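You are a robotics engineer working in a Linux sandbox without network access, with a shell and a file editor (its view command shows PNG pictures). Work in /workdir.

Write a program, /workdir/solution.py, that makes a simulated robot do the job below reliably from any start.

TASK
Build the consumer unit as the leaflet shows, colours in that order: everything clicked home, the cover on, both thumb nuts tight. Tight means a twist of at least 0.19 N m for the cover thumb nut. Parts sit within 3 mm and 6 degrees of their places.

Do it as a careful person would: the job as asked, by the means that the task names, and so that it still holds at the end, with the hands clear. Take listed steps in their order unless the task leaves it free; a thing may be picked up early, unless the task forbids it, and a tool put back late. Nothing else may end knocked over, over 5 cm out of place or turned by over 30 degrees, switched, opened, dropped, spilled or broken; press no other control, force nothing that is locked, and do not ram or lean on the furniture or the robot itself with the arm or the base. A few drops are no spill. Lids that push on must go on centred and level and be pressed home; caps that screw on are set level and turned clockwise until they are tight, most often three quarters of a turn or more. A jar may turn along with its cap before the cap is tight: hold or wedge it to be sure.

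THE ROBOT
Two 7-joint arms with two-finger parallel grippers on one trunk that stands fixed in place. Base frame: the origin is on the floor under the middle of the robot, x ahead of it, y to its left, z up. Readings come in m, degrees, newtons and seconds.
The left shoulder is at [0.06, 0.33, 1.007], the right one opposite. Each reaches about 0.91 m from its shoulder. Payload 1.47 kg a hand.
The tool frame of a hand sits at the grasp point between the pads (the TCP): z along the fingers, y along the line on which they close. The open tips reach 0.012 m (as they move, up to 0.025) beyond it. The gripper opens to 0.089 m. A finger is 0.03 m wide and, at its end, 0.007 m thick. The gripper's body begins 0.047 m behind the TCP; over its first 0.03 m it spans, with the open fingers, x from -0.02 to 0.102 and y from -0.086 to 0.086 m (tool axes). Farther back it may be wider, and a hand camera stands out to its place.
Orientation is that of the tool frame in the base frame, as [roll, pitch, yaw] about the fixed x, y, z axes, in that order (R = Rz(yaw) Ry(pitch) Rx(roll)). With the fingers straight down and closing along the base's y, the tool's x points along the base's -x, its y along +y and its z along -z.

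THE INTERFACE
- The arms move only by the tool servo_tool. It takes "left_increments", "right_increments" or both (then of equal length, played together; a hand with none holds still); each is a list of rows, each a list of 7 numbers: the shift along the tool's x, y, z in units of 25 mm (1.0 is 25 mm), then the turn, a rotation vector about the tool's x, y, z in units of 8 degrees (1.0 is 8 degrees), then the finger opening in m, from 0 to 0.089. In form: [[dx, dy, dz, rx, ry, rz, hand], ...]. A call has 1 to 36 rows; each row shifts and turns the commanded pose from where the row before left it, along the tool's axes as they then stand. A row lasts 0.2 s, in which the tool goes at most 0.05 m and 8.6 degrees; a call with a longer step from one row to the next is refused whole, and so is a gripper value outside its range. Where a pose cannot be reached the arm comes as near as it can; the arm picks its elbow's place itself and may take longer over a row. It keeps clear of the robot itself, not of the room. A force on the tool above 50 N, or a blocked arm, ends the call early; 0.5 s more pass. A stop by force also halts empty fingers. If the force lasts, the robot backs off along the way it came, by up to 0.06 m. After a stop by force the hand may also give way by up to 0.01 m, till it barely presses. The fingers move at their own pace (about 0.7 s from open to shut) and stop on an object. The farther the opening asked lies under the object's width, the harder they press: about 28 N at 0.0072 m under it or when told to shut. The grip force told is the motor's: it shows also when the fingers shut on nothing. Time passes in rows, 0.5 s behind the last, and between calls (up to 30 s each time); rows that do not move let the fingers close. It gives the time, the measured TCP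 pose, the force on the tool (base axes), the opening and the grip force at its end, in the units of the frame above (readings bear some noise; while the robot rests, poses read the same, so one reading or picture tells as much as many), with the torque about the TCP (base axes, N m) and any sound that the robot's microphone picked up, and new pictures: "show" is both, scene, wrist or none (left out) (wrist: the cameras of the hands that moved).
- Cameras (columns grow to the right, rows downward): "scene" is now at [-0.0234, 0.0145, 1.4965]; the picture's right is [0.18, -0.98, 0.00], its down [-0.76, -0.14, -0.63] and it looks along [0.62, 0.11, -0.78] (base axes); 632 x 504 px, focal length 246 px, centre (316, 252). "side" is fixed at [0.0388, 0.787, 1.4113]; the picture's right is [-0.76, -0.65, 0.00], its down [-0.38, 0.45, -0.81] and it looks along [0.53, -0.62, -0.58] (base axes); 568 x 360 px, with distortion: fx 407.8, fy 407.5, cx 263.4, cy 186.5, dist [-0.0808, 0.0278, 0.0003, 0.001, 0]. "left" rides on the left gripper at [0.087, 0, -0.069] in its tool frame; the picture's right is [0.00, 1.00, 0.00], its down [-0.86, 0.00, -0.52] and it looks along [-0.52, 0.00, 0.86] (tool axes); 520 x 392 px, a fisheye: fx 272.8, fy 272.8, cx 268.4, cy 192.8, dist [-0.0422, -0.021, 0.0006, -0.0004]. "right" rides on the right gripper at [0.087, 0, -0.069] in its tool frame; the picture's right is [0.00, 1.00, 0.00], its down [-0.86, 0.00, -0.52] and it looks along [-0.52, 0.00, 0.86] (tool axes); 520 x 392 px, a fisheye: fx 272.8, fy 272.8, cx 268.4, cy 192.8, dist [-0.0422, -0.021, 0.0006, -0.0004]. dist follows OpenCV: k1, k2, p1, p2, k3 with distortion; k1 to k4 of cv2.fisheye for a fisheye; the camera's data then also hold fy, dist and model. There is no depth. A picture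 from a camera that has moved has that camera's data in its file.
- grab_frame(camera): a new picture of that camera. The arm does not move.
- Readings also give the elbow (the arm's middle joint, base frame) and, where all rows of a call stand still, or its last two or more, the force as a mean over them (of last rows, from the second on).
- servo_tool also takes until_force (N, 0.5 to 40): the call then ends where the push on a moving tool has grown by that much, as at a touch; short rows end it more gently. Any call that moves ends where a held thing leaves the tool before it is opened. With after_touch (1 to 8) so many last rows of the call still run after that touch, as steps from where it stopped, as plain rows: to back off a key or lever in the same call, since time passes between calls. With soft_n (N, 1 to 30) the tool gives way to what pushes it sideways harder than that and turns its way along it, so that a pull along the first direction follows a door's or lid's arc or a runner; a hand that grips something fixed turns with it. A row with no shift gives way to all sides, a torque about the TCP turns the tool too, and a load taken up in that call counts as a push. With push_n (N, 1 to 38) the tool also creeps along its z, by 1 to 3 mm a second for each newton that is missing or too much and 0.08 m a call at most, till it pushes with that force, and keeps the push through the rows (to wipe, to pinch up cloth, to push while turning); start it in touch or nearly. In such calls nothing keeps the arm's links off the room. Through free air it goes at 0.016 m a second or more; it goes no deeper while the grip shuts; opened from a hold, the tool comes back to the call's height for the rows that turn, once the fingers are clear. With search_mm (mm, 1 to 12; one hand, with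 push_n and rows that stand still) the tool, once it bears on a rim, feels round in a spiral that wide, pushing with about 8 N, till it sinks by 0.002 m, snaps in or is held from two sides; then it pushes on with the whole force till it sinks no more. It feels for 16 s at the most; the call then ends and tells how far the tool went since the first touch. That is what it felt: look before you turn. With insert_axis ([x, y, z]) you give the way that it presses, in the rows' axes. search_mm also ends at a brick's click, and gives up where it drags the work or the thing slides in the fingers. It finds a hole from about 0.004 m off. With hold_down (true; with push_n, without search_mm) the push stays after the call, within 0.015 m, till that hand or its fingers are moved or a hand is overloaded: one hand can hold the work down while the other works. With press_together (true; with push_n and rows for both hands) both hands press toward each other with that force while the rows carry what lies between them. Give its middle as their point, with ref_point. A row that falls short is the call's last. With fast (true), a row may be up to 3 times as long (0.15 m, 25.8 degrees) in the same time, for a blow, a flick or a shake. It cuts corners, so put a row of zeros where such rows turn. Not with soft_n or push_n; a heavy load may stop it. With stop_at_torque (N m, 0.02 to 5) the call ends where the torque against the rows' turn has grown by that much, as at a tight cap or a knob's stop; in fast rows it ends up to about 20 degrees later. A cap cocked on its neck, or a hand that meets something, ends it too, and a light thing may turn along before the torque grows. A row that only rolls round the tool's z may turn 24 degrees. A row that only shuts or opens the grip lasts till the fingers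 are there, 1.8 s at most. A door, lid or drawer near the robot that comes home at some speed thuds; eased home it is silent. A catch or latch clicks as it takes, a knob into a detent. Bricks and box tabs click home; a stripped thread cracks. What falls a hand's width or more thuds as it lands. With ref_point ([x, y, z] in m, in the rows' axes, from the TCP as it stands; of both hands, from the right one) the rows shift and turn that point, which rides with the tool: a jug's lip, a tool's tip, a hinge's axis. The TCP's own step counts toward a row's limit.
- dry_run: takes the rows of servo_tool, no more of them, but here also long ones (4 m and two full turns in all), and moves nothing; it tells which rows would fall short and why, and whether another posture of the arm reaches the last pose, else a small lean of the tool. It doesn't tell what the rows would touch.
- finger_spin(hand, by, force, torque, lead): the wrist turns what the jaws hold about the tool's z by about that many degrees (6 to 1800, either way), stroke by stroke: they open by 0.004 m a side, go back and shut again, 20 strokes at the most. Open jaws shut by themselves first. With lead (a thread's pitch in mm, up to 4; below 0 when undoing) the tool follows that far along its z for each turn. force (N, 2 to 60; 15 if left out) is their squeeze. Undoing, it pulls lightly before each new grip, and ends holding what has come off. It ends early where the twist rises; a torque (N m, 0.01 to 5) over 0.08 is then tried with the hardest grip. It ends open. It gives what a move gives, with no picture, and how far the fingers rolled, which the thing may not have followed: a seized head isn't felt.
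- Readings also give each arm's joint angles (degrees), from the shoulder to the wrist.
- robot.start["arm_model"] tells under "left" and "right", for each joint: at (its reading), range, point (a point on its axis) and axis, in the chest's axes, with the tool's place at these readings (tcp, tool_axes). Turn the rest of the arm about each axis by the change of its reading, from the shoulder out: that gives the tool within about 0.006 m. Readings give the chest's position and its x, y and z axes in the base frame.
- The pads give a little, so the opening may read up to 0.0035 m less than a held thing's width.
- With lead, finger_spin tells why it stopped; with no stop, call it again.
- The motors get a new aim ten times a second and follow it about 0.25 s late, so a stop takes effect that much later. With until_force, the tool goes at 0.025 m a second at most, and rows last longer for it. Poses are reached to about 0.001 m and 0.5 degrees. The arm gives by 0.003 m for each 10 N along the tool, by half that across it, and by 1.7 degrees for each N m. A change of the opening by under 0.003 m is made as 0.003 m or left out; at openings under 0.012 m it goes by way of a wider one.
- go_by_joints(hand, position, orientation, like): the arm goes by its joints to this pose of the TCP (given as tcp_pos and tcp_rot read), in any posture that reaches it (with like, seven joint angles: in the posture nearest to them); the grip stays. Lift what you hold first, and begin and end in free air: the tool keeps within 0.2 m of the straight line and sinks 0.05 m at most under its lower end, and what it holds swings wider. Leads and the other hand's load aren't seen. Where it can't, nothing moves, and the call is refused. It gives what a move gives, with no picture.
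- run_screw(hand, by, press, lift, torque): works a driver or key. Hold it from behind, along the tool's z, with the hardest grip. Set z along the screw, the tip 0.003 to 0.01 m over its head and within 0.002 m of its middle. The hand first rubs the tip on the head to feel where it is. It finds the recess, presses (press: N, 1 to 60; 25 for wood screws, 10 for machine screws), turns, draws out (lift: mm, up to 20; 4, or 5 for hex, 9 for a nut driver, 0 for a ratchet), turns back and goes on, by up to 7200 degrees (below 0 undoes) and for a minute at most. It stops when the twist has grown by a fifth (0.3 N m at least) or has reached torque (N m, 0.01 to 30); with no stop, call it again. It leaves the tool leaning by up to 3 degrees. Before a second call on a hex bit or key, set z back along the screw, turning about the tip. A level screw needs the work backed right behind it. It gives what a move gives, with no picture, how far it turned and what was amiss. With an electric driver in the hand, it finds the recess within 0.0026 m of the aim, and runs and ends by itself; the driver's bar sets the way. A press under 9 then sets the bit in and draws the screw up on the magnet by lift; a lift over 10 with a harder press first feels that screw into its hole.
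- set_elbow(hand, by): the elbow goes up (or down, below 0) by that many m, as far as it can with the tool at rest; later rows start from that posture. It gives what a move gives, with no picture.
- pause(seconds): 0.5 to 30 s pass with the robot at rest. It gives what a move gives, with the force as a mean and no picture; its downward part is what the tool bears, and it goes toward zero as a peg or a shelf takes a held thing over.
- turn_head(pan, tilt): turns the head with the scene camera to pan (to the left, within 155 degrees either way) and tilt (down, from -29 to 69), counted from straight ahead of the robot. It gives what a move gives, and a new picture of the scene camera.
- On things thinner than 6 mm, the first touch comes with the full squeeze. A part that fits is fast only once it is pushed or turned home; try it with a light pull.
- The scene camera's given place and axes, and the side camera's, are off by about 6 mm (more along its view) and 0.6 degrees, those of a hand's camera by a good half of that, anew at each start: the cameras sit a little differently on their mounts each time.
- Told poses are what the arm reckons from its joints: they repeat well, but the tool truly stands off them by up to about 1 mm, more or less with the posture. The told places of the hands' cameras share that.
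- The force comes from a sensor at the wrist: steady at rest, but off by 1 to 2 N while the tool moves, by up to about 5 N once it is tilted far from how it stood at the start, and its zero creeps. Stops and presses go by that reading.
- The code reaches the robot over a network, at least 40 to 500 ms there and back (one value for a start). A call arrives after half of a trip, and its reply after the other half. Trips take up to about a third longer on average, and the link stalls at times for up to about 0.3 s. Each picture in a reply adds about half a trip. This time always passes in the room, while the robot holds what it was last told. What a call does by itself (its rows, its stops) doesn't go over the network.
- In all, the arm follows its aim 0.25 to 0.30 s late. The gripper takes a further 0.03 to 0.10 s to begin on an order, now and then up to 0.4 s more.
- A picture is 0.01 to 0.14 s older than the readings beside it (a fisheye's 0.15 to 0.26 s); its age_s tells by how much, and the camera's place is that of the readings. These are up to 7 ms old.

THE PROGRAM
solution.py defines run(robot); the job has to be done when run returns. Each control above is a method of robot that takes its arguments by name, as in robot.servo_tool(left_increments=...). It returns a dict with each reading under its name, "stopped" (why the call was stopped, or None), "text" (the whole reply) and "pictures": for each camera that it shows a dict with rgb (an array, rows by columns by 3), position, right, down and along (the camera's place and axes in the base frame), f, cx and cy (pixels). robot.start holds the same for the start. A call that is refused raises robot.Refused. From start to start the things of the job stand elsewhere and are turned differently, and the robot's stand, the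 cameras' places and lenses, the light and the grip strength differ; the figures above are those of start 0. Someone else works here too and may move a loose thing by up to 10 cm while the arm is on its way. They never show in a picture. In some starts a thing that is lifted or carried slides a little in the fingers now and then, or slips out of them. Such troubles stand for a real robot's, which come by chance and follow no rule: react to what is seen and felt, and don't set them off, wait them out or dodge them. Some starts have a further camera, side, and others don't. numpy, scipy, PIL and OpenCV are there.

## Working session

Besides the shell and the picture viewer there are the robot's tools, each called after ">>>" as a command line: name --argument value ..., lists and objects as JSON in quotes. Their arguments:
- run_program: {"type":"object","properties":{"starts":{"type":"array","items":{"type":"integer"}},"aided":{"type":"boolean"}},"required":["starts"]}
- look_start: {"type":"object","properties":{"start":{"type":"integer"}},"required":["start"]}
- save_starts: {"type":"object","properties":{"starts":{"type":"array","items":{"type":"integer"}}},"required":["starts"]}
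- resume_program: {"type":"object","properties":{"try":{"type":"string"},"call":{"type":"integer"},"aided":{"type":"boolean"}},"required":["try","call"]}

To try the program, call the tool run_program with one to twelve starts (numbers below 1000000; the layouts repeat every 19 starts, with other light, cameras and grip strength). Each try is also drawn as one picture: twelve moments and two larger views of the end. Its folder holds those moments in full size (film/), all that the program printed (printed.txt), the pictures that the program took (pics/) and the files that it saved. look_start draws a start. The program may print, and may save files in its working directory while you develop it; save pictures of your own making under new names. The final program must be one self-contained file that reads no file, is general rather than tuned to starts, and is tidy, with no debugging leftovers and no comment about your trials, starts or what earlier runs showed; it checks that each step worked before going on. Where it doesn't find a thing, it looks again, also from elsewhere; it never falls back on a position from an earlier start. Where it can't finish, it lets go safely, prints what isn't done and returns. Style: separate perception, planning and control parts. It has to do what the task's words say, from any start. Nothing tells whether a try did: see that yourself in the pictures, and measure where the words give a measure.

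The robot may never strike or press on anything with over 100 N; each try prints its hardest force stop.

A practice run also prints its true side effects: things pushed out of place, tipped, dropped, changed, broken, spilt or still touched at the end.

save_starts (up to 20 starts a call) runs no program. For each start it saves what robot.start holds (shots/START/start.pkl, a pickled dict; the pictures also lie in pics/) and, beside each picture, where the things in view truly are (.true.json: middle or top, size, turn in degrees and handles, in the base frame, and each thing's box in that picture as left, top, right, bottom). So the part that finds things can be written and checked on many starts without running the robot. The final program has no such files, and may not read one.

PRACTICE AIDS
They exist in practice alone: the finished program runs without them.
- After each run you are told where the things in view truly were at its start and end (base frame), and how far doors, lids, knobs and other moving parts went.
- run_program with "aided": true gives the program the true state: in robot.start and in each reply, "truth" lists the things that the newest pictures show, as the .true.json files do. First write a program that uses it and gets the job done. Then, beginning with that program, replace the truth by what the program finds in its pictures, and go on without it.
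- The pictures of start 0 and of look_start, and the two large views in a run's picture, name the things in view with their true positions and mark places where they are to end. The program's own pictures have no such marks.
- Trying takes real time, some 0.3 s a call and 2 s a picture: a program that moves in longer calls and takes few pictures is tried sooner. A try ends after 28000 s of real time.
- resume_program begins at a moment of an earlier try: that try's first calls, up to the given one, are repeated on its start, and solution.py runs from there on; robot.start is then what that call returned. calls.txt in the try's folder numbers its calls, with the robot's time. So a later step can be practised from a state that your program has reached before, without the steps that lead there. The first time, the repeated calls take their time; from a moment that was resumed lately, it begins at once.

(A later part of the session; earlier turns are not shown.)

```bash
cd /workdir && cat runs/029_start0/log.txt | sed 's/  */ /g' | cut -c1-170
```

```text
 feel 4 stopped 7.7 above
left (683, 215) (0, 0, 0) F r,t,z [0.2 0. 0.2] moved [0. 0. 0.] rot [ 0. -0.1 -0. ] T [0.01, 0.0, 0.0] 
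left (683, 215) (5, 0, 0) F r,t,z [ 2.6 -0.3 6.9] moved [-0.3 -0.1 0. ] rot [ 0. -0.3 -0. ] T [0.06, 0.04, 0.01] 
left (683, 215) (10, 0, 0) F r,t,z [ 7.8 -0.3 14.9] moved [-0.3 0. 0. ] rot [ 0.1 -0.3 0.1] T [0.13, 0.12, 0.05] 
left (683, 215) (20, 0, 0) F r,t,z [18.3 -0.4 30.7] moved [-0.3 0. 0. ] rot [ 0.2 -0.4 0.1] T [0.21, 0.3, 0.07] 
left (683, 215) (20, 0, 0) F r,t,z [18.3 -0.3 30.8] moved [-0.3 0. 0. ] rot [ 0.2 -0.4 0.1] T [0.23, 0.3, 0.07] 
left (683, 215) (20, 3, 0) F r,t,z [13. -0.1 28.7] moved [-0.2 0.1 0. ] rot [ 0.2 -0.7 0.2] T [0.25, 0.24, 0.08] 
left (683, 215) (20, 6, 0) F r,t,z [ 5.5 -0.2 25.5] moved [-0.1 0.1 0. ] rot [ 0.2 -1.2 0.2] T [0.24, 0.1, 0.07] 
left (683, 215) (20, 9, 0) F r,t,z [-2.2 -0.3 22. ] moved [0.1 0. 0. ] rot [ 0.1 -1.7 0.1] T [0.21, -0.03, 0.06] 
left (683, 215) (20, 6, 3) F r,t,z [ 5.3 -3.3 25.6] moved [-0. 0.1 0. ] rot [ 0.2 -1.3 0.1] T [0.2, 0.1, -0.02] 
left (683, 215) (20, 6, -3) F r,t,z [ 4.9 3. 25.2] moved [-0.1 -0. 0. ] rot [ 0.1 -1.2 0.1] T [0.25, 0.09, 0.16] 
left (683, 215) (28, 8, 0) F r,t,z [ 8. -0. 35.5] moved [0.1 0.1 0. ] rot [ 0.2 -1.7 0.1] T [0.3, 0.16, 0.05] 
left (683, 215) (36, 11, 0) F r,t,z [ 9.7 -0.2 45.2] moved [0.2 0. 0. ] rot [ 0.1 -2.2 0.1] T [0.32, 0.23, 0.05] 
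left (683, 215) (20, 6, 0) F r,t,z [ 5.1 -0.2 25.3] moved [-0.1 0.1 0. ] rot [ 0.2 -1.2 0.1] T [0.25, 0.11, 0.05] 
left (683, 215) (10, 3, 0) F r,t,z [ 2.5 -0.2 12.4] moved [-0.2 0.1 0. ] rot [ 0.1 -0.6 0.1] T [0.14, 0.05, 0.07] 
 feel 4 stopped 15.8 above
left (683, 110) (0, 0, 0) F r,t,z [ 0.1 -0.2 0.3] moved [0. 0. 0.] rot [0. 0. 0.] T [-0.01, 0.02, 0.0] 
left (683, 110) (5, 0, 0) F r,t,z [ 4. -0.3 7.3] moved [-0.4 0.1 0. ] rot [ 0. -0.1 -0. ] T [0.02, 0.14, -0.01] 
left (683, 110) (10, 0, 0) F r,t,z [ 7. -0.7 14.2] moved [-0.4 0.1 0. ] rot [ 0. -0.2 0. ] T [0.07, 0.23, -0.01] 
left (683, 110) (20, 0, 0) F r,t,z [16.7 -0.9 28.9] moved [-0.4 0.1 -0.1] rot [ 0. -0.1 -0. ] T [0.14, 0.49, -0.03] 
left (683, 110) (20, 0, 0) F r,t,z [16.7 -0.9 29. ] moved [-0.5 0. -0.1] rot [ 0. -0.1 -0. ] T [0.15, 0.51, -0.02] 
left (683, 110) (20, 3, 0) F r,t,z [10.4 -0. 26.6] moved [-0.3 0.1 0. ] rot [-0.1 -0.5 0. ] T [0.13, 0.34, -0.02] 
left (683, 110) (20, 6, 0) F r,t,z [ 2.8 -0.6 23.3] moved [-0. 0.1 0. ] rot [-0.2 -1.1 0. ] T [0.13, 0.17, -0.01] 
left (683, 110) (20, 9, 0) F r,t,z [-4. 0.3 20.6] moved [0.2 0.2 0. ] rot [-0.3 -1.6 0. ] T [0.11, -0.01, -0.01] 
left (683, 110) (20, 6, 3) F r,t,z [ 2.4 -2.8 22.8] moved [0. 0.2 0. ] rot [-0.1 -1.3 0. ] T [0.13, 0.13, -0.08] 
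left (683, 110) (20, 6, -3) F r,t,z [ 2.5 3.1 23. ] moved [-0. 0.1 0. ] rot [-0.3 -1.1 0. ] T [0.13, 0.2, 0.07] 
left (683, 110) (28, 8, 0) F r,t,z [ 6.6 -0.3 33.3] moved [0.1 0.1 0. ] rot [-0.3 -1.4 0. ] T [0.19, 0.3, -0.02] 
left (683, 110) (36, 11, 0) F r,t,z [ 6.2 -0. 42.4] moved [0.4 0.1 0. ] rot [-0.4 -2. 0. ] T [0.27, 0.31, -0.02] 
left (683, 110) (20, 6, 0) F r,t,z [ 2.1 -0.4 22.8] moved [-0. 0.1 0. ] rot [-0.2 -1.2 0. ] T [0.13, 0.16, -0.04] 
left (683, 110) (10, 3, 0) F r,t,z [-0. 0.3 11.5] moved [-0.3 0.1 0. ] rot [-0.1 -0.6 0. ] T [0.07, 0.09, -0.01] 
 feel 4 stopped 9.9 above
left (735, 150) (0, 0, 0) F r,t,z [0.1 0.2 0.2] moved [0. 0. 0.] rot [ 0. -0. 0.] T [0.04, 0.01, 0.0] 
left (735, 150) (5, 0, 0) F r,t,z [3.5 0. 6.6] moved [-0.5 -0. 0. ] rot [-0. -0.1 0. ] T [0.05, 0.16, 0.0] 
left (735, 150) (10, 0, 0) F r,t,z [ 6.7 -0.5 13.1] moved [-0.5 0.1 0. ] rot [-0. -0.2 0. ] T [0.07, 0.29, -0.01] 
left (735, 150) (20, 0, 0) F r,t,z [15.3 -0.8 26.5] moved [-1.1 0. -0.1] rot [-0. -0.1 0. ] T [0.14, 0.63, -0.04] 
left (735, 150) (20, 0, 0) F r,t,z [15.3 -0.8 26.7] moved [-1.1 0. -0.1] rot [-0. -0.1 0. ] T [0.14, 0.64, -0.03] 
left (735, 150) (20, 3, 0) F r,t,z [ 8.2 -0.4 24.1] moved [-0.8 -0. -0.1] rot [-0.2 -0.6 0. ] T [0.09, 0.42, -0.01] 
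left (735, 150) (20, 6, 0) F r,t,z [ 2.7 -0.4 21.8] moved [-0.6 -0.1 0. ] rot [-0.3 -1.1 0. ] T [0.04, 0.23, -0.03] 
left (735, 150) (20, 9, 0) F r,t,z [-4.5 -0.9 18.8] moved [-0.2 0.1 0.1] rot [-0.5 -1.7 -0. ] T [-0.01, 0.01, -0.03] 
left (735, 150) (20, 6, 3) F r,t,z [ 2.7 -3. 21.7] moved [-0.6 0.2 0. ] rot [-0.1 -1.2 0.1] T [0.11, 0.22, -0.09] 
left (735, 150) (20, 6, -3) F r,t,z [ 2.3 1.5 21.5] moved [-0.5 0.1 0. ] rot [-0.5 -1.1 -0. ] T [-0.02, 0.24, 0.04] 
left (735, 150) (28, 8, 0) F r,t,z [ 4.4 -0.6 30.9] moved [-0.3 0.1 0. ] rot [-0.5 -1.5 -0. ] T [0.05, 0.36, -0.02] 
left (735, 150) (36, 11, 0) F r,t,z [ 7.1 -0.8 39.8] moved [-0.1 0.1 0.1] rot [-0.6 -1.8 0. ] T [0.09, 0.51, -0.04] 
left (735, 150) (20, 6, 0) F r,t,z [ 2.3 -0.3 21.7] moved [-0.5 0.1 0. ] rot [-0.3 -1.1 0. ] T [0.04, 0.24, -0.03] 
left (735, 150) (10, 3, 0) F r,t,z [ 0.7 0.2 10.7] moved [-0.8 0.1 0. ] rot [-0.2 -0.6 0. ] T [0.0, 0.13, 0.01] 
 feel 4 stopped 6.0 above
left (635, 215) (0, 0, 0) F r,t,z [-0.1 -0. 0.2] moved [-0.1 -0. 0.1] rot [-0.1 -0.1 0. ] T [0.0, 0.03, 0.01] 
left (635, 215) (5, 0, 0) F r,t,z [ 4.7 -0.2 8.8] moved [-0.3 0. 0. ] rot [ 0. -0.1 -0. ] T [0.04, 0.14, 0.02] 
left (635, 215) (10, 0, 0) F r,t,z [ 8.9 0.7 17.1] moved [-0.3 0. 0. ] rot [ 0. -0.1 -0. ] T [0.06, 0.27, 0.03] 
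left (635, 215) (20, 0, 0) F r,t,z [20. -0.5 35. ] moved [-0.4 0. 0. ] rot [ 0. -0.1 -0. ] T [0.09, 0.53, 0.01] 
left (635, 215) (20, 0, 0) F r,t,z [20.1 -0.6 35.2] moved [-0.4 0. 0. ] rot [ 0. -0.1 -0. ] T [0.09, 0.54, 0.01] 
left (635, 215) (20, 3, 0) F r,t,z [13.2 0.4 32. ] moved [-0.2 0.1 0. ] rot [ 0. -0.5 0. ] T [0.14, 0.41, 0.04] 
left (635, 215) (20, 6, 0) F r,t,z [ 5.6 0.2 28.8] moved [-0. 0.1 0. ] rot [-0.1 -1. 0. ] T [0.13, 0.27, 0.02] 
left (635, 215) (20, 9, 0) F r,t,z [ 1.3 0.6 26.5] moved [0.2 0.1 0. ] rot [-0.1 -1.4 0. ] T [0.14, 0.13, 0.04] 
left (635, 215) (20, 6, 3) F r,t,z [ 5.4 -3. 28.7] moved [0.1 0.1 0. ] rot [ 0. -1.1 0. ] T [0.12, 0.24, -0.07] 
left (635, 215) (20, 6, -3) F r,t,z [ 5.7 2.8 28.8] moved [-0. 0.1 0. ] rot [-0.1 -1. 0. ] T [0.16, 0.26, 0.1] 
left (635, 215) (28, 8, 0) F r,t,z [10.7 0.7 41.5] moved [ 0.1 0.1 -0.1] rot [-0.1 -1.3 0. ] T [0.18, 0.4, 0.03] 
 #80 servo_tool ['stopped in row 3 (left hand): the force on the tool passed its limit at 52 N (the readings are from after the stop); the commanded pose is now the mea']
left (635, 215) (36, 11, 0) F r,t,z [ 0.8 -0. 3. ] moved [-0.2 -0. 0.1] rot [ 0. -1.4 0.1] T [-0.01, 0.14, 0.02] stopped in row 3 (left hand): the force on the tool passe
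left (635, 215) (20, 6, 0) F r,t,z [ 7.9 -0.9 31.6] moved [-1.1 -0. -0.2] rot [ 0. -0.9 0.1] T [0.05, 0.3, -0.04] 
left (635, 215) (10, 3, 0) F r,t,z [ 2.7 -0.8 16.4] moved [-1.1 -0.1 -0.2] rot [-0.1 -0.8 0.1] T [0.05, 0.12, -0.03] 
 feel 4 stopped 16.4 above
right (683, 60) (0, 0, 0) F r,t,z [ 0. -0.1 -0.1] moved [-0. 0.1 0.1] rot [ 0. -0. 0.] T [-0.01, -0.01, 0.0] 
right (683, 60) (5, 0, 0) F r,t,z [4.6 0.2 6.5] moved [-0.1 0.1 0. ] rot [ 0.1 -0.1 -0.1] T [-0.05, 0.12, 0.02] 
right (683, 60) (10, 0, 0) F r,t,z [ 9.1 0.2 12.6] moved [-0.1 0.1 0. ] rot [ 0.1 -0.1 -0.1] T [-0.11, 0.19, 0.01] 
right (683, 60) (20, 0, 0) F r,t,z [18.5 0.6 25.5] moved [-0.1 0.1 -0.1] rot [ 0.2 -0.2 -0. ] T [-0.21, 0.44, 0.03] 
right (683, 60) (20, 0, 0) F r,t,z [18.6 0.6 25.7] moved [-0.1 0.1 -0.1] rot [ 0.2 -0.2 -0. ] T [-0.2, 0.45, 0.03] 
right (683, 60) (20, 3, 0) F r,t,z [10.4 1. 22.9] moved [ 0.1 0. -0.1] rot [ 0.5 -0.6 0. ] T [-0.07, 0.29, 0.07] 
right (683, 60) (20, 6, 0) F r,t,z [ 4.8 0.4 21. ] moved [ 0.3 0.1 -0.1] rot [ 0.8 -1. 0. ] T [-0.03, 0.12, 0.04] 
right (683, 60) (20, 9, 0) F r,t,z [-3.5 0.6 18. ] moved [ 0.7 0.2 -0.1] rot [ 1.1 -1.5 -0.1] T [0.08, -0.07, 0.01] 
right (683, 60) (20, 6, 3) F r,t,z [ 3.5 -2. 20.1] moved [ 0.5 0.2 -0.1] rot [ 1. -1.1 0.1] T [0.07, 0.1, 0.01] 
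right (683, 60) (20, 6, -3) F r,t,z [ 4.3 2.9 20.8] moved [ 0.4 0. -0.1] rot [ 0.6 -1.1 -0.2] T [-0.07, 0.11, 0.03] 
right (683, 60) (28, 8, 0) F r,t,z [ 6.3 0.5 29.2] moved [ 0.6 0.1 -0.1] rot [ 1.1 -1.5 -0.1] T [-0.03, 0.16, 0.03] 
 #101 servo_tool ['stopped in row 3 (right hand): the arm was blocked (hand on something outside); the commanded pose is now the measured one']
right (683, 60) (36, 11, 0) F r,t,z [ 3.9 -0.7 3.2] moved [1.2 0.1 0. ] rot [ 1.4 -1.8 -0.1] T [-0.04, 0.09, 0.01] stopped in row 3 (right hand): the arm was blocked (han
right (683, 60) (20, 6, 0) F r,t,z [ 7.7 0.1 23.3] moved [0.7 0. 0. ] rot [ 0.9 -1.3 -0.2] T [-0.04, 0.2, 0.03] 
right (683, 60) (10, 3, 0) F r,t,z [ 4.2 -0.2 12.4] moved [ 0.4 -0. 0. ] rot [ 0.5 -0.8 -0.2] T [-0.03, 0.11, 0.01] 
 feel 4 stopped 5.4 above
right (635, 50) (0, 0, 0) F r,t,z [ 0.5 -0.1 0.2] moved [-0.1 0.1 0.1] rot [ 0. -0.1 0. ] T [0.0, -0.05, -0.01] 
right (635, 50) (5, 0, 0) F r,t,z [ 4.4 -0. 7.4] moved [-0.6 0. 0. ] rot [-0. 0. 0.] T [-0.04, 0.08, 0.02] 
right (635, 50) (10, 0, 0) F r,t,z [ 7. 0.1 13.7] moved [-0.6 0. 0. ] rot [ 0.1 -0.1 0. ] T [-0.14, 0.2, 0.05] 
right (635, 50) (20, 0, 0) F r,t,z [16.6 0.5 27.9] moved [-0.7 0.1 -0.2] rot [ 0.1 -0.1 0.1] T [-0.23, 0.45, 0.07] 
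right (635, 50) (20, 0, 0) F r,t,z [16.6 0.4 28. ] moved [-0.7 0.1 -0.2] rot [ 0.1 -0.1 0.1] T [-0.24, 0.44, 0.06] 
right (635, 50) (20, 3, 0) F r,t,z [ 7.2 -0.1 24.9] moved [-0.6 0.3 -0.2] rot [ 0.4 -0.3 0.1] T [-0.14, 0.45, 0.05] 
right (635, 50) (20, 6, 0) F r,t,z [ 1.5 -0.4 23.1] moved [-0.4 0.3 -0.1] rot [ 0.7 -0.7 0.1] T [-0.09, 0.32, 0.04] 
right (635, 50) (20, 9, 0) F r,t,z [-5.9 0.1 19.3] moved [-0.1 0.3 0. ] rot [ 1.2 -1.2 0. ] T [0.04, 0.09, 0.0] 
right (635, 50) (20, 6, 3) F r,t,z [ 1.4 -2.2 21.9] moved [-0.4 0.4 -0.1] rot [ 1. -0.6 0.1] T [-0.02, 0.33, -0.05] 
right (635, 50) (20, 6, -3) F r,t,z [ 2. 2.9 22.8] moved [-0.3 0.2 -0.1] rot [ 0.7 -0.8 0. ] T [-0.1, 0.32, 0.06] 
right (635, 50) (28, 8, 0) F r,t,z [ 4.3 0.7 31.6] moved [-0.3 0.3 -0.1] rot [ 1. -0.8 0. ] T [-0.11, 0.48, 0.01] 
right (635, 50) (36, 11, 0) F r,t,z [ 3.1 0.3 39.7] moved [-0.1 0.3 0.3] rot [ 1.4 -1.2 0.1] T [-0.11, 0.59, 0.0] 
right (635, 50) (20, 6, 0) F r,t,z [ 2. -0.1 22.6] moved [-0.3 0.2 0.2] rot [ 0.9 -0.6 0.1] T [-0.03, 0.3, 0.01] 
right (635, 50) (10, 3, 0) F r,t,z [-0.1 -0.4 11.3] moved [-0.5 0.1 0.2] rot [ 0.6 -0.4 0.1] T [0.02, 0.14, -0.02] 
```

```bash
cd /workdir && cat src/h_control.py
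```

```text
# ======================================================================================================
# Control: one hand
# ======================================================================================================

ROWS_PER_CALL, ROW_UNITS, SQUEEZE = 36, np.repeat([25.0, 8.0], 3), 9.0


class Trouble(Exception):
    """A step did not go as planned."""


def subdivide(poses, stride, twist):
    """The same path in steps no longer than a stride and a twist. A repeated pose stays as a pause."""
    path = [poses[0]]
    for start, end in zip(poses, poses[1:]):
        between, (distance, angle) = invert(start) @ end, apart(start, end)
        count = max(1, int(np.ceil(max(distance / stride, angle / twist) - 1e-6)))
        motion = np.append(between[:3, 3], rotation_vector(between))
        path += [start @ nudge(motion * (index + 1) / count) for index in range(count)]
    return path


class Hand:
    """An arm with its gripper and camera. Its aim is the commanded pose, its pose the measured one."""

    def __init__(self, robot, side, readings):
        self.robot, self.side, self.camera = robot, side, None
        self.snaps = self.pops = 0      # how often a part has been heard to click home, and to come loose
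        self.note(readings)
        self.aim, self.opening = self.pose, self.gap

    def note(self, reply):
        position, angles, gap, self.force, self.torque, self.joints = (
            np.array(reply[f'{self.side}_{name}'])
            for name in ('tcp_pos', 'tcp_rot', 'finger_gap', 'ft_force', 'torque', 'joint angles'))
        self.pose = pose_from(position * 1000, Rotation.from_euler('xyz', angles, degrees=True).as_matrix())
        self.gap, lines = float(gap) * 1000, reply['text'].splitlines()
        self.stopped = reply['stopped'] or next((line for line in lines if 'out of reach' in line), None)
        heard = ' '.join(line for line in lines if line.startswith('heard'))
        self.snaps += heard.count('snap') + heard.count('click')
        self.pops += heard.count('pop')
        return reply

    def height_over(self, pose):
        return self.pose[2, 3] - pose[2, 3]

    def increments(self, path):
        """The rows for a path. The arm takes shifts in tenths of a millimetre, so each makes up for the last."""
        rows, pose = [], path[0]
        for end in path[1:]:
            step = invert(pose) @ end
            motion = np.append(step[:3, 3].round(1), rotation_vector(step).round(2))
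            rows.append([*(motion / ROW_UNITS).tolist(), float(np.clip(self.opening, 0, WIDEST_OPENING)) / 1000])
            pose = pose @ nudge(motion)
        return {f'{self.side}_increments': rows}

    def follow(self, poses, stride=36.0, twist=7.5, **options):
        """Goes through some poses; returns whether it came to the end."""
        path = subdivide([self.aim, *poses], stride, twist)
        for first in range(0, len(path) - 1, ROWS_PER_CALL):
            piece = path[first:first + ROWS_PER_CALL + 1]
            self.note(self.robot.servo_tool(**self.increments(piece), **options))
            self.aim = self.pose if self.stopped else piece[-1]
            if self.stopped:
                return False
        return True

    def move(self, poses, stride=36.0, tolerance=2.0):
        """Goes through some poses in free air, and corrects what it misses the last one by."""
        for tries_left in (2, 1, 0) if len(poses) else ():
            if not self.follow(poses, stride):
                raise Trouble(self.stopped)
            miss = max(apart(self.pose, self.aim) * np.array([1, 2]))
            if miss < (tolerance if tries_left else 3):
                return
            if not tries_left:
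                raise Trouble('the hand does not get to its aim')
            poses, self.aim = [self.aim] * 2, self.pose

    def swing(self, tool, joints, splits=2):
        """Goes by its joints to a pose in a given posture. A way that is refused is gone in pieces, or by rows."""
        angles = Rotation.from_matrix(tool[:3, :3]).as_euler('xyz', degrees=True)
        try:
            self.note(self.robot.go_by_joints(hand=self.side, position=(tool[:3, 3] / 1000).tolist(),
                                              orientation=angles.tolist(), like=joints.tolist()))
        except self.robot.Refused:
            way = np.linspace(self.joints, joints, 5)
            tools = link_poses(self.side, way)[:, 7]
            if splits:
                self.swing(tools[2], way[2], splits - 1)
                return self.swing(tool, joints, splits - 1)
            self.follow([*tools[1:-1], tool])
        self.aim = self.pose if self.stopped else tool
        if self.stopped:
            raise Trouble(self.stopped)

    def feel(self, poses, force, stride=5.0):
        """Goes through some poses till it meets a force; returns whether it did."""
        if not self.follow(poses, stride, until_force=force) and not re.search('was asked|its limit', self.stopped):
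            raise Trouble(self.stopped)
        return bool(self.stopped)

    def set_fingers(self, opening):
        self.opening = opening
        self.follow([self.aim])

    def holds(self, width):
        return self.opening < width and abs(self.gap - width) < 2.5

    def snap(self):
        """A picture of the hand's camera, with the fingers' gap."""
        reply = self.note(self.robot.servo_tool(**self.increments([self.aim] * 3), show='wrist'))
        return reply['pictures'][self.side], self.gap

    def look(self):
        return View(self.camera, *self.snap())


# ======================================================================================================
# Control: taking parts, setting them down and fitting them
# ======================================================================================================

FIRM_PUSHES, GIVE_PER_NEWTON = (22.0, 30.0, 38.0), 0.3
TIGHT_TORQUE, THREAD_PITCH, MOST_STROKES = 0.27, 0.8, 40


def pick_up(hand, way_down, width):
    """Lowers the open fingers round a part and squeezes it."""
    if hand.feel(way_down, 5) and hand.height_over(way_down[-1]) > 1.5:
        raise Trouble('the fingers met something on their way down')
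    hand.set_fingers(width - SQUEEZE)
    if not hand.holds(width):
        raise Trouble('the fingers did not close on the part')


def set_down(hand, way_down):
    """Lowers a held part till it touches, which it should a little under the end of a way. Returns how much too early."""
    if not hand.feel(way_down, 5):
        hand.feel([raised(way_down[-1], -16)], 3, stride=1.5)
    return hand.height_over(way_down[-1])


def press(hand, force, depth):
    """Pushes down till it meets a force or has sunk by some depth, and eases off."""
    if not hand.feel([raised(hand.aim, -depth - GIVE_PER_NEWTON * force)], force, stride=1.0):
        hand.follow([hand.pose])


def press_till_click(hand, snaps):
    """Pushes down harder and harder till more than so many clicks have been heard; returns whether they were."""
    for force in FIRM_PUSHES:
        if hand.snaps == snaps:
            press(hand, force, 7)
    return hand.snaps > snaps


def click_home(hand, seat, fitting, tries):
    """Pushes a held part down into its seat. Returns whether it clicked; if not, it is in the seat's mouth."""
    for above in tries @ seat:
        hand.move([above] * 2, stride=5, tolerance=0.9)
        snaps, pops = hand.snaps, hand.pops
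        press(hand, fitting.push, fitting.entry + 6)
        if hand.snaps == snaps and 0 < hand.height_over(seat) - fitting.mouth < 1.6:
            press(hand, 1.7 * fitting.push, 7)
        if hand.height_over(seat) < fitting.mouth or hand.snaps - snaps > hand.pops - pops:
            return press_till_click(hand, snaps)
        hand.follow([raised(hand.aim, -hand.height_over(above))], stride=5)
    raise Trouble('the part does not go into its seat')


def press_home(hand, tool):
    """Presses on a part with the fingertips; tool is their pose when it is home. Returns whether it clicked."""
    snaps = hand.snaps
    hand.move([raised(tool, 12)])
    press(hand, 10, 17)
    return press_till_click(hand, snaps)


def lower_over(hand, seat, fitting, tries):
    """Lowers a held part over what it has to slip over, feeling round if it comes to rest too high or tilts the hand."""
    for above in tries @ seat:
        hand.move([above] * 2, stride=5, tolerance=0.7)
        hand.feel([raised(above, -fitting.entry - 8)], fitting.push, stride=1.5)
        if hand.height_over(seat) + fitting.overhang * np.radians(apart(hand.pose, above)[1]) < fitting.mouth:
            return
        hand.follow([raised(hand.aim, -hand.height_over(above))], stride=5)
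    raise Trouble('the part does not go down to its place')


class Screwing:
    """Turns a held nut down its stud in strokes. The tool may lean, so it swings round the stud, not round itself."""

    def __init__(self, hand, seat, stud, width):
        self.hand, self.seat, self.stud, self.width = hand, seat, stud, width
        self.angle, self.height = 0.0, hand.height_over(seat)

    def pose(self, angle, height):
        return shift(*self.stud, height) @ turn(Z, angle) @ shift(*-self.stud) @ self.seat

    def turn_to(self, angle, sink=0.0, **options):
        """Swings to an angle; returns whether it came there."""
        count = max(1, int(np.ceil(abs(angle - self.angle) / 7)))
        steps = np.linspace((self.angle, self.height), (angle, max(self.height - sink, 0.3)), count + 1)[1:]
        arrived = self.hand.follow([self.pose(*step) for step in steps], **options)
        self.angle, self.height = rotation_vector(self.hand.aim @ invert(self.seat))[2], steps[-1, 1]
        if not arrived and 'torque grew' not in self.hand.stopped:
            raise Trouble(self.hand.stopped)
        return arrived

    def twist(self):
        """The torque about the stud that holds the nut back."""
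        lever = (self.hand.pose[:3, 3] - np.append(self.stud, 0)) / 1000
        return self.hand.torque[2] + np.cross(lever, self.hand.force)[2]

    def tighten(self, idle, readings):
        """Goes on in small steps to the end of the stroke; returns whether the nut got tight."""
        while self.angle > -NUT_STROKE / 2 + 1:
            self.turn_to(self.angle - 4)
            readings.append(self.twist() - idle)
            if np.mean(readings[-2:]) > TIGHT_TORQUE or np.sum(np.array(readings) > 0.8 * TIGHT_TORQUE) > 5:
                return True
        return False

    def run(self, tries):
        hand, half, readings = self.hand, NUT_STROKE / 2, [0.0]
        self.turn_to(half)
        idle = self.twist()
        lower_over(hand, self.pose(half, 0), NUT.fitting, tries)
        self.height = hand.height_over(self.seat) - 1
        for _ in range(MOST_STROKES):
            if not self.turn_to(-half, THREAD_PITCH * NUT_STROKE / 360, stop_at_torque=0.08):
                if self.tighten(idle, readings):
                    return
            hand.set_fingers(opening_for(self.width))
            self.turn_to(half)
            idle = self.twist()
            hand.set_fingers(self.width - SQUEEZE)
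            if not hand.holds(self.width):
                raise Trouble('the nut has left its stud')
        raise Trouble('the nut does not get tight')
```

```bash
cd /workdir && cat src/i_job.py
```

```text
# ======================================================================================================
# The job
# ======================================================================================================

SURVEY = {'left': ((510, 470), (740, 420), (740, 140), (510, 270), (510, 70)),
          'right': ((510, -430), (740, -380), (740, -140), (510, -250), (510, -70))}
TALLEST_PART, STEPS_PER_PART = 84.0, 14
ROOM_FOR_THE_LOST = Kind('room over the unit for a part that may have fallen on it', Shape([box(160, 110, (0, 125), WHITE)]))


def viewpoint(side, target, distance, yaw=0.0, tilt=0.0):
    """The tool pose from which the camera looks at a point, or the nearest one within reach."""
    tool = turn(Z, yaw) @ turn(Y, tilt) @ turn(X, 180)
    return within_reach(side, shift(*target - carry(tool @ CAMERA_ON_TOOL, distance * Z)[0]) @ tool, margin=10)


class Assembly:
    """Builds the unit, one step of the leaflet after the other. One hand works at a time; the other is parked."""

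    def __init__(self, robot):
        readings = robot.pause(seconds=0.5)
        self.hands = {side: Hand(robot, side, readings) for side in SHOULDERS}
        self.scene = Scene()
        self.hand = None    # the hand at work
        self.held = None    # the step for which it has closed on a part

    # ------------------------------------------------------------------------------ moving about

    def airspace(self, opening=0, over_all=False):
        """The free air for the working hand with what it holds, also once its fingers are at another opening."""
        scene, held = self.scene, self.held
        load = [*hand_points(round(max(self.hand.opening, 0))), *hand_points(round(opening))]
        things = scene.known(held and held.part)
        if held:
            load.append(carry(invert(held.grasp.tool), held.part.kind.shape.edge_samples(8)[0]))
        if scene.lost:
            things.append(Thing(ROOM_FOR_THE_LOST, scene.base.pose))
        return Airspace(self.hand.side, Relief(things, scene.table), scene.level + TALLEST_PART * over_all, np.vstack(load))

    def fly(self, tool, airspace):
        """Takes the working hand through the air to a pose, by way of its parking place if need be."""
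        hand = self.hand
        flight = airspace.flight(hand.joints, hand.aim, tool)
        if flight is None:
            parking = PARKING[hand.side]
            if tool is parking or not airspace.flight(Posture(hand.side, parking).joints(), parking, tool):
                raise Trouble('there is no way through the air')
            self.fly(parking, airspace)
            return self.fly(tool, airspace)
        up, joints, down = flight
        hand.move(up, stride=25)
        hand.swing(down[0], joints)
        hand.move(down[1:])

    def use(self, side):
        if self.hand is not self.hands[side]:
            self.park()
            self.hand = self.hands[side]
        return self.hand

    def park(self):
        if self.hand is not None:
            self.fly(PARKING[self.hand.side], self.airspace(over_all=True))
            self.hand = None

    # ------------------------------------------------------------------------------ looking

    def photograph(self, side, tools):
        """Views from as many of some poses as the hand can get to."""
        hand, shots = self.use(side), []
        for tool in tools:
            with contextlib.suppress(Trouble):
                airspace = self.airspace(over_all=True)
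                self.fly(airspace.above(tool), airspace)
                if hand.opening > 0:
                    hand.set_fingers(0)
                shots.append(hand.snap())
        hand.camera = hand.camera or Camera([picture for picture, _ in shots])
        return [View(hand.camera, *shot) for shot in shots]

    def overview(self, side, spots, yaw=0.0):
        targets = [np.array([*spot, self.scene.level]) for spot in spots]
        return self.photograph(side, [viewpoint(side, target, 330, yaw, -31 * (yaw == 0)) for target in targets])

    def circle(self, side, target, distance):
        """Views of a point from four sides."""
        bearing = np.degrees(np.arctan2(*(target - SHOULDERS[side])[1::-1]))
        return self.photograph(side, [viewpoint(side, target, distance, bearing + roll) for roll in (-125, -50, 50, 125)])

    def survey(self):
        """Looks at the whole table, and at the base from all round."""
        scene, views = self.scene, []
        for side, hand in self.hands.items():
            hand.swing(PARKING[side], Posture(side, PARKING[side]).joints())
        for side in SURVEY:
            views += self.overview(side, SURVEY[side])
        if not scene.find_base(views):
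            raise Trouble('the base is not to be seen')
        for side in reversed(SURVEY):
            views += self.circle(side, scene.base.pose[:3, 3], 270)
        if not scene.calibrate(views):
            raise Trouble('the base does not look as it should')
        scene.find_missing(views)

    def look_closely(self, part, views, area, last):
        """Finds a part that may have fallen, first roughly in some views and then from close by."""
        scene = self.scene
        scene.find_fallen(part, views, area, last)
        rough = Thing(part.kind, last if part.pose is None else part.pose)
        side = min(SHOULDERS, key=lambda side: abs(rough.centre[1] - SHOULDERS[side][1]) - 200 * (self.hands[side] is self.hand))
        views = self.circle(side, rough.centre, 200 + part.kind.shape.radius / 2) + best_views(views, rough.centre, 2)
        slack = 50 + part.kind.shape.radius
        scene.find_fallen(part, views, rough.centre[:2] + np.array([[-slack], [slack]]), rough.pose)

    def find_again(self, thing):
        """Looks for a thing: round where it was last, then all over the table, then from other sides."""
        scene, views = self.scene, []
        last = scene.lost.setdefault(thing, scene.base.pose)
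        spots = sorted(((side, spot) for side in SURVEY for spot in SURVEY[side]),
                       key=lambda item: np.linalg.norm(item[1] - last[:2, 3]))
        for batch, yaw, area in ((spots[:3], 0, last[:2, 3] + [[-170], [170]]), (spots[3:], 0, WORK_AREA),
                                 (spots, 70, WORK_AREA), (spots, -70, WORK_AREA)):
            if thing.pose is not None:
                break
            for side in sorted({side for side, _ in batch}, key=lambda side: self.hands[side] is not self.hand):
                views += self.overview(side, [spot for owner, spot in batch if owner == side], yaw)
            scene.forget_gone(views)
            scene.find_missing(views, area)
            self.look_closely(thing, views[-10:], area, last)
        del scene.lost[thing]

    # ------------------------------------------------------------------------------ one step

    def take(self, step):
        """Looks at a part from close by and takes it. Returns False if things no longer lie as planned."""
        scene, part, grasp, hand = self.scene, step.part, step.grasp, self.use(step.side)
        before, opening = part.pose, opening_for(grasp.width)
        lookout = self.airspace(opening).above(step.source @ grasp.tool @ shift(z=-HOVER))
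        self.fly(lookout, self.airspace(opening, over_all=apart(hand.aim, lookout)[0] > 150))
        hand.set_fingers(opening)
        scene.check(hand.look(), part)
        if scene.lost or max(apart(before, part.pose)) > 4:
            return False
        tool, airspace = part.pose @ invert(before) @ step.source @ grasp.tool, self.airspace(opening)
        self.fly(airspace.above(tool), airspace)
        self.held = step
        pick_up(hand, airspace.way_down(hand.aim, tool), grasp.width)
        return True

    def carry_to(self, tool):
        """Carries the held part to above a pose of the tool, and returns the free air."""
        airspace = self.airspace()
        self.fly(airspace.above(tool), airspace)
        if not self.hand.holds(self.held.grasp.width):
            raise Trouble('the part has slipped out of the fingers')
        return airspace

    def let_go(self, pose):
        self.hand.set_fingers(opening_for(self.held.grasp.width))
        self.held.part.pose, self.held = pose, None

    def put_down(self, pose, slack=22):
        """Sets the held part down. If it touches too early, it has slid in the fingers or, beyond some slack, met something."""
        part, tool = self.held.part, pose @ self.held.grasp.tool
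        airspace = self.carry_to(tool)
        early = set_down(self.hand, airspace.way_down(self.hand.aim, raised(tool, 6)))
        if early > slack:
            raise Trouble('something lies where the part was to be set down')
        self.let_go(pose)
        return early < 4

    def install(self, step):
        scene, hand, kind, fitting = self.scene, self.hand, step.part.kind, step.part.kind.fitting
        place = invert(scene.base.pose) @ step.target
        airspace = self.carry_to(step.target @ step.grasp.tool)
        view = hand.look()
        grip = scene.track_in_hand(step.part, view, step.grasp)
        if grip is None:
            raise Trouble('the part has turned in the fingers')
        scene.track_base(view)
        goal = scene.base.pose @ place
        seat = goal @ grip
        entry = shift(*fitting.sidestep * scene.base.pose[:3, 0]) @ raised(seat, fitting.entry)
        way_down = airspace.way_down(hand.aim, entry)
        hand.move(way_down[:1] * 2)
        if hand.feel(way_down, 6):
            raise Trouble('the part met something above its place')
        tries, home = plan_tries(fitting, scene.base.pose, seat), True
        if kind is COVER:
            lower_over(hand, seat, fitting, tries)
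        elif kind is NUT:
            Screwing(hand, seat, goal[:2, 3], step.grasp.width).run(tries)
        else:
            home = click_home(hand, seat, fitting, tries)
        if not (home or fitting.steady):
            raise Trouble('the part does not click home')
        self.let_go(goal)
        if not (home or self.press_on(step.part) or self.press_on(step.part)):
            raise Trouble('the part does not click home when it is pressed')
        if kind is COVER and not scene.confirm(self.circle(hand.side, step.part.centre, 270), step.part):
            raise Trouble('the cover does not lie flat on the base')
        step.part.fitted = True

    def press_on(self, part):
        """Presses on a part that stands in its seat, and returns whether it clicked."""
        side, tool = plan_press(part, self.scene.base.pose, self.hand.side)
        hand, airspace = self.use(side), self.airspace(part.kind.fitting.straddle)
        self.fly(airspace.above(tool), airspace)
        hand.set_fingers(part.kind.fitting.straddle)
        return press_home(hand, tool)

    def unlatched(self):
        """How many of the fitted parts have been heard to come loose, and not to click home again."""
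        clicking = [part for part in self.scene.parts if part.fitted and part.kind.fitting.top]
        return max(len(clicking) - sum(hand.snaps - hand.pops for hand in self.hands.values()), 0)

    def secure(self, place, unlatched):
        """Presses on the row of parts, the nearest to a place first, while more than so many are unlatched."""
        row = [part for part in self.scene.parts if part.fitted and part.kind in (*MODULES, BLANK)]
        for part in sorted(row, key=lambda part: apart(part.pose, self.scene.base.pose @ place)[0]):
            if self.unlatched() > unlatched:
                with contextlib.suppress(Trouble):
                    self.press_on(part)

    def empty_hand(self):
        """After trouble: puts a part that is still held back where it came from, and has it looked for."""
        step, hand = self.held, self.hand
        if step is not None:
            if hand.holds(step.grasp.width):
                self.put_down(step.source, slack=np.inf)
            else:
                self.let_go(step.source if hand.opening > step.grasp.width else hand.pose @ invert(step.grasp.tool))
                airspace = self.airspace()
                hand.move(airspace.climb(hand.aim, airspace.above(hand.aim)[2, 3])[1:])
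            self.scene.lose(step.part)

    # ------------------------------------------------------------------------------ the whole

    def fit(self, kind, place):
        """Brings one part of a kind to a place in the base, in as many steps as that takes."""
        scene, banned = self.scene, []
        for _ in range(STEPS_PER_PART):
            step = None
            try:
                self.empty_hand()
                while scene.lost:
                    self.find_again(next(iter(scene.lost)))
                if all(part.pose is None for part in scene.loose(kind)):
                    self.find_again(scene.loose(kind)[0])
                step = choose_step(scene, kind, scene.base.pose @ place, banned)
                if step is None:
                    break
                if self.take(step):
                    if step.final:
                        return self.install(step)
                    if not (self.put_down(step.target) and Thing(step.part.kind, step.source).lies_flat(scene.level)):
                        scene.lose(step.part)
            except Trouble:
                if step is not None:
                    banned.append(step.source @ step.grasp.tool)
        raise Trouble(f'the {kind.name} could not be brought to its place')

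    def build(self):
        if self.scene.table is None:
            self.survey()
        for kind, place in BUILD[len(BUILD) - len(self.scene.loose()):]:
            unlatched = self.unlatched()
            self.fit(kind, place)
            self.secure(place, unlatched)

    def stand_back(self):
        for action in (self.empty_hand, self.empty_hand, self.park):
            with contextlib.suppress(Trouble):
                action()


def run(robot):
    assembly = Assembly(robot)
    try:
        assembly.build()
    except Trouble as trouble:
        print(f'Stopped, as {trouble}. Not fitted:', ', '.join(part.kind.name for part in assembly.scene.loose()))
    assembly.stand_back()
    if assembly.unlatched():
        print(f'{assembly.unlatched()} of the fitted parts came loose and were not heard to click home again.')
```

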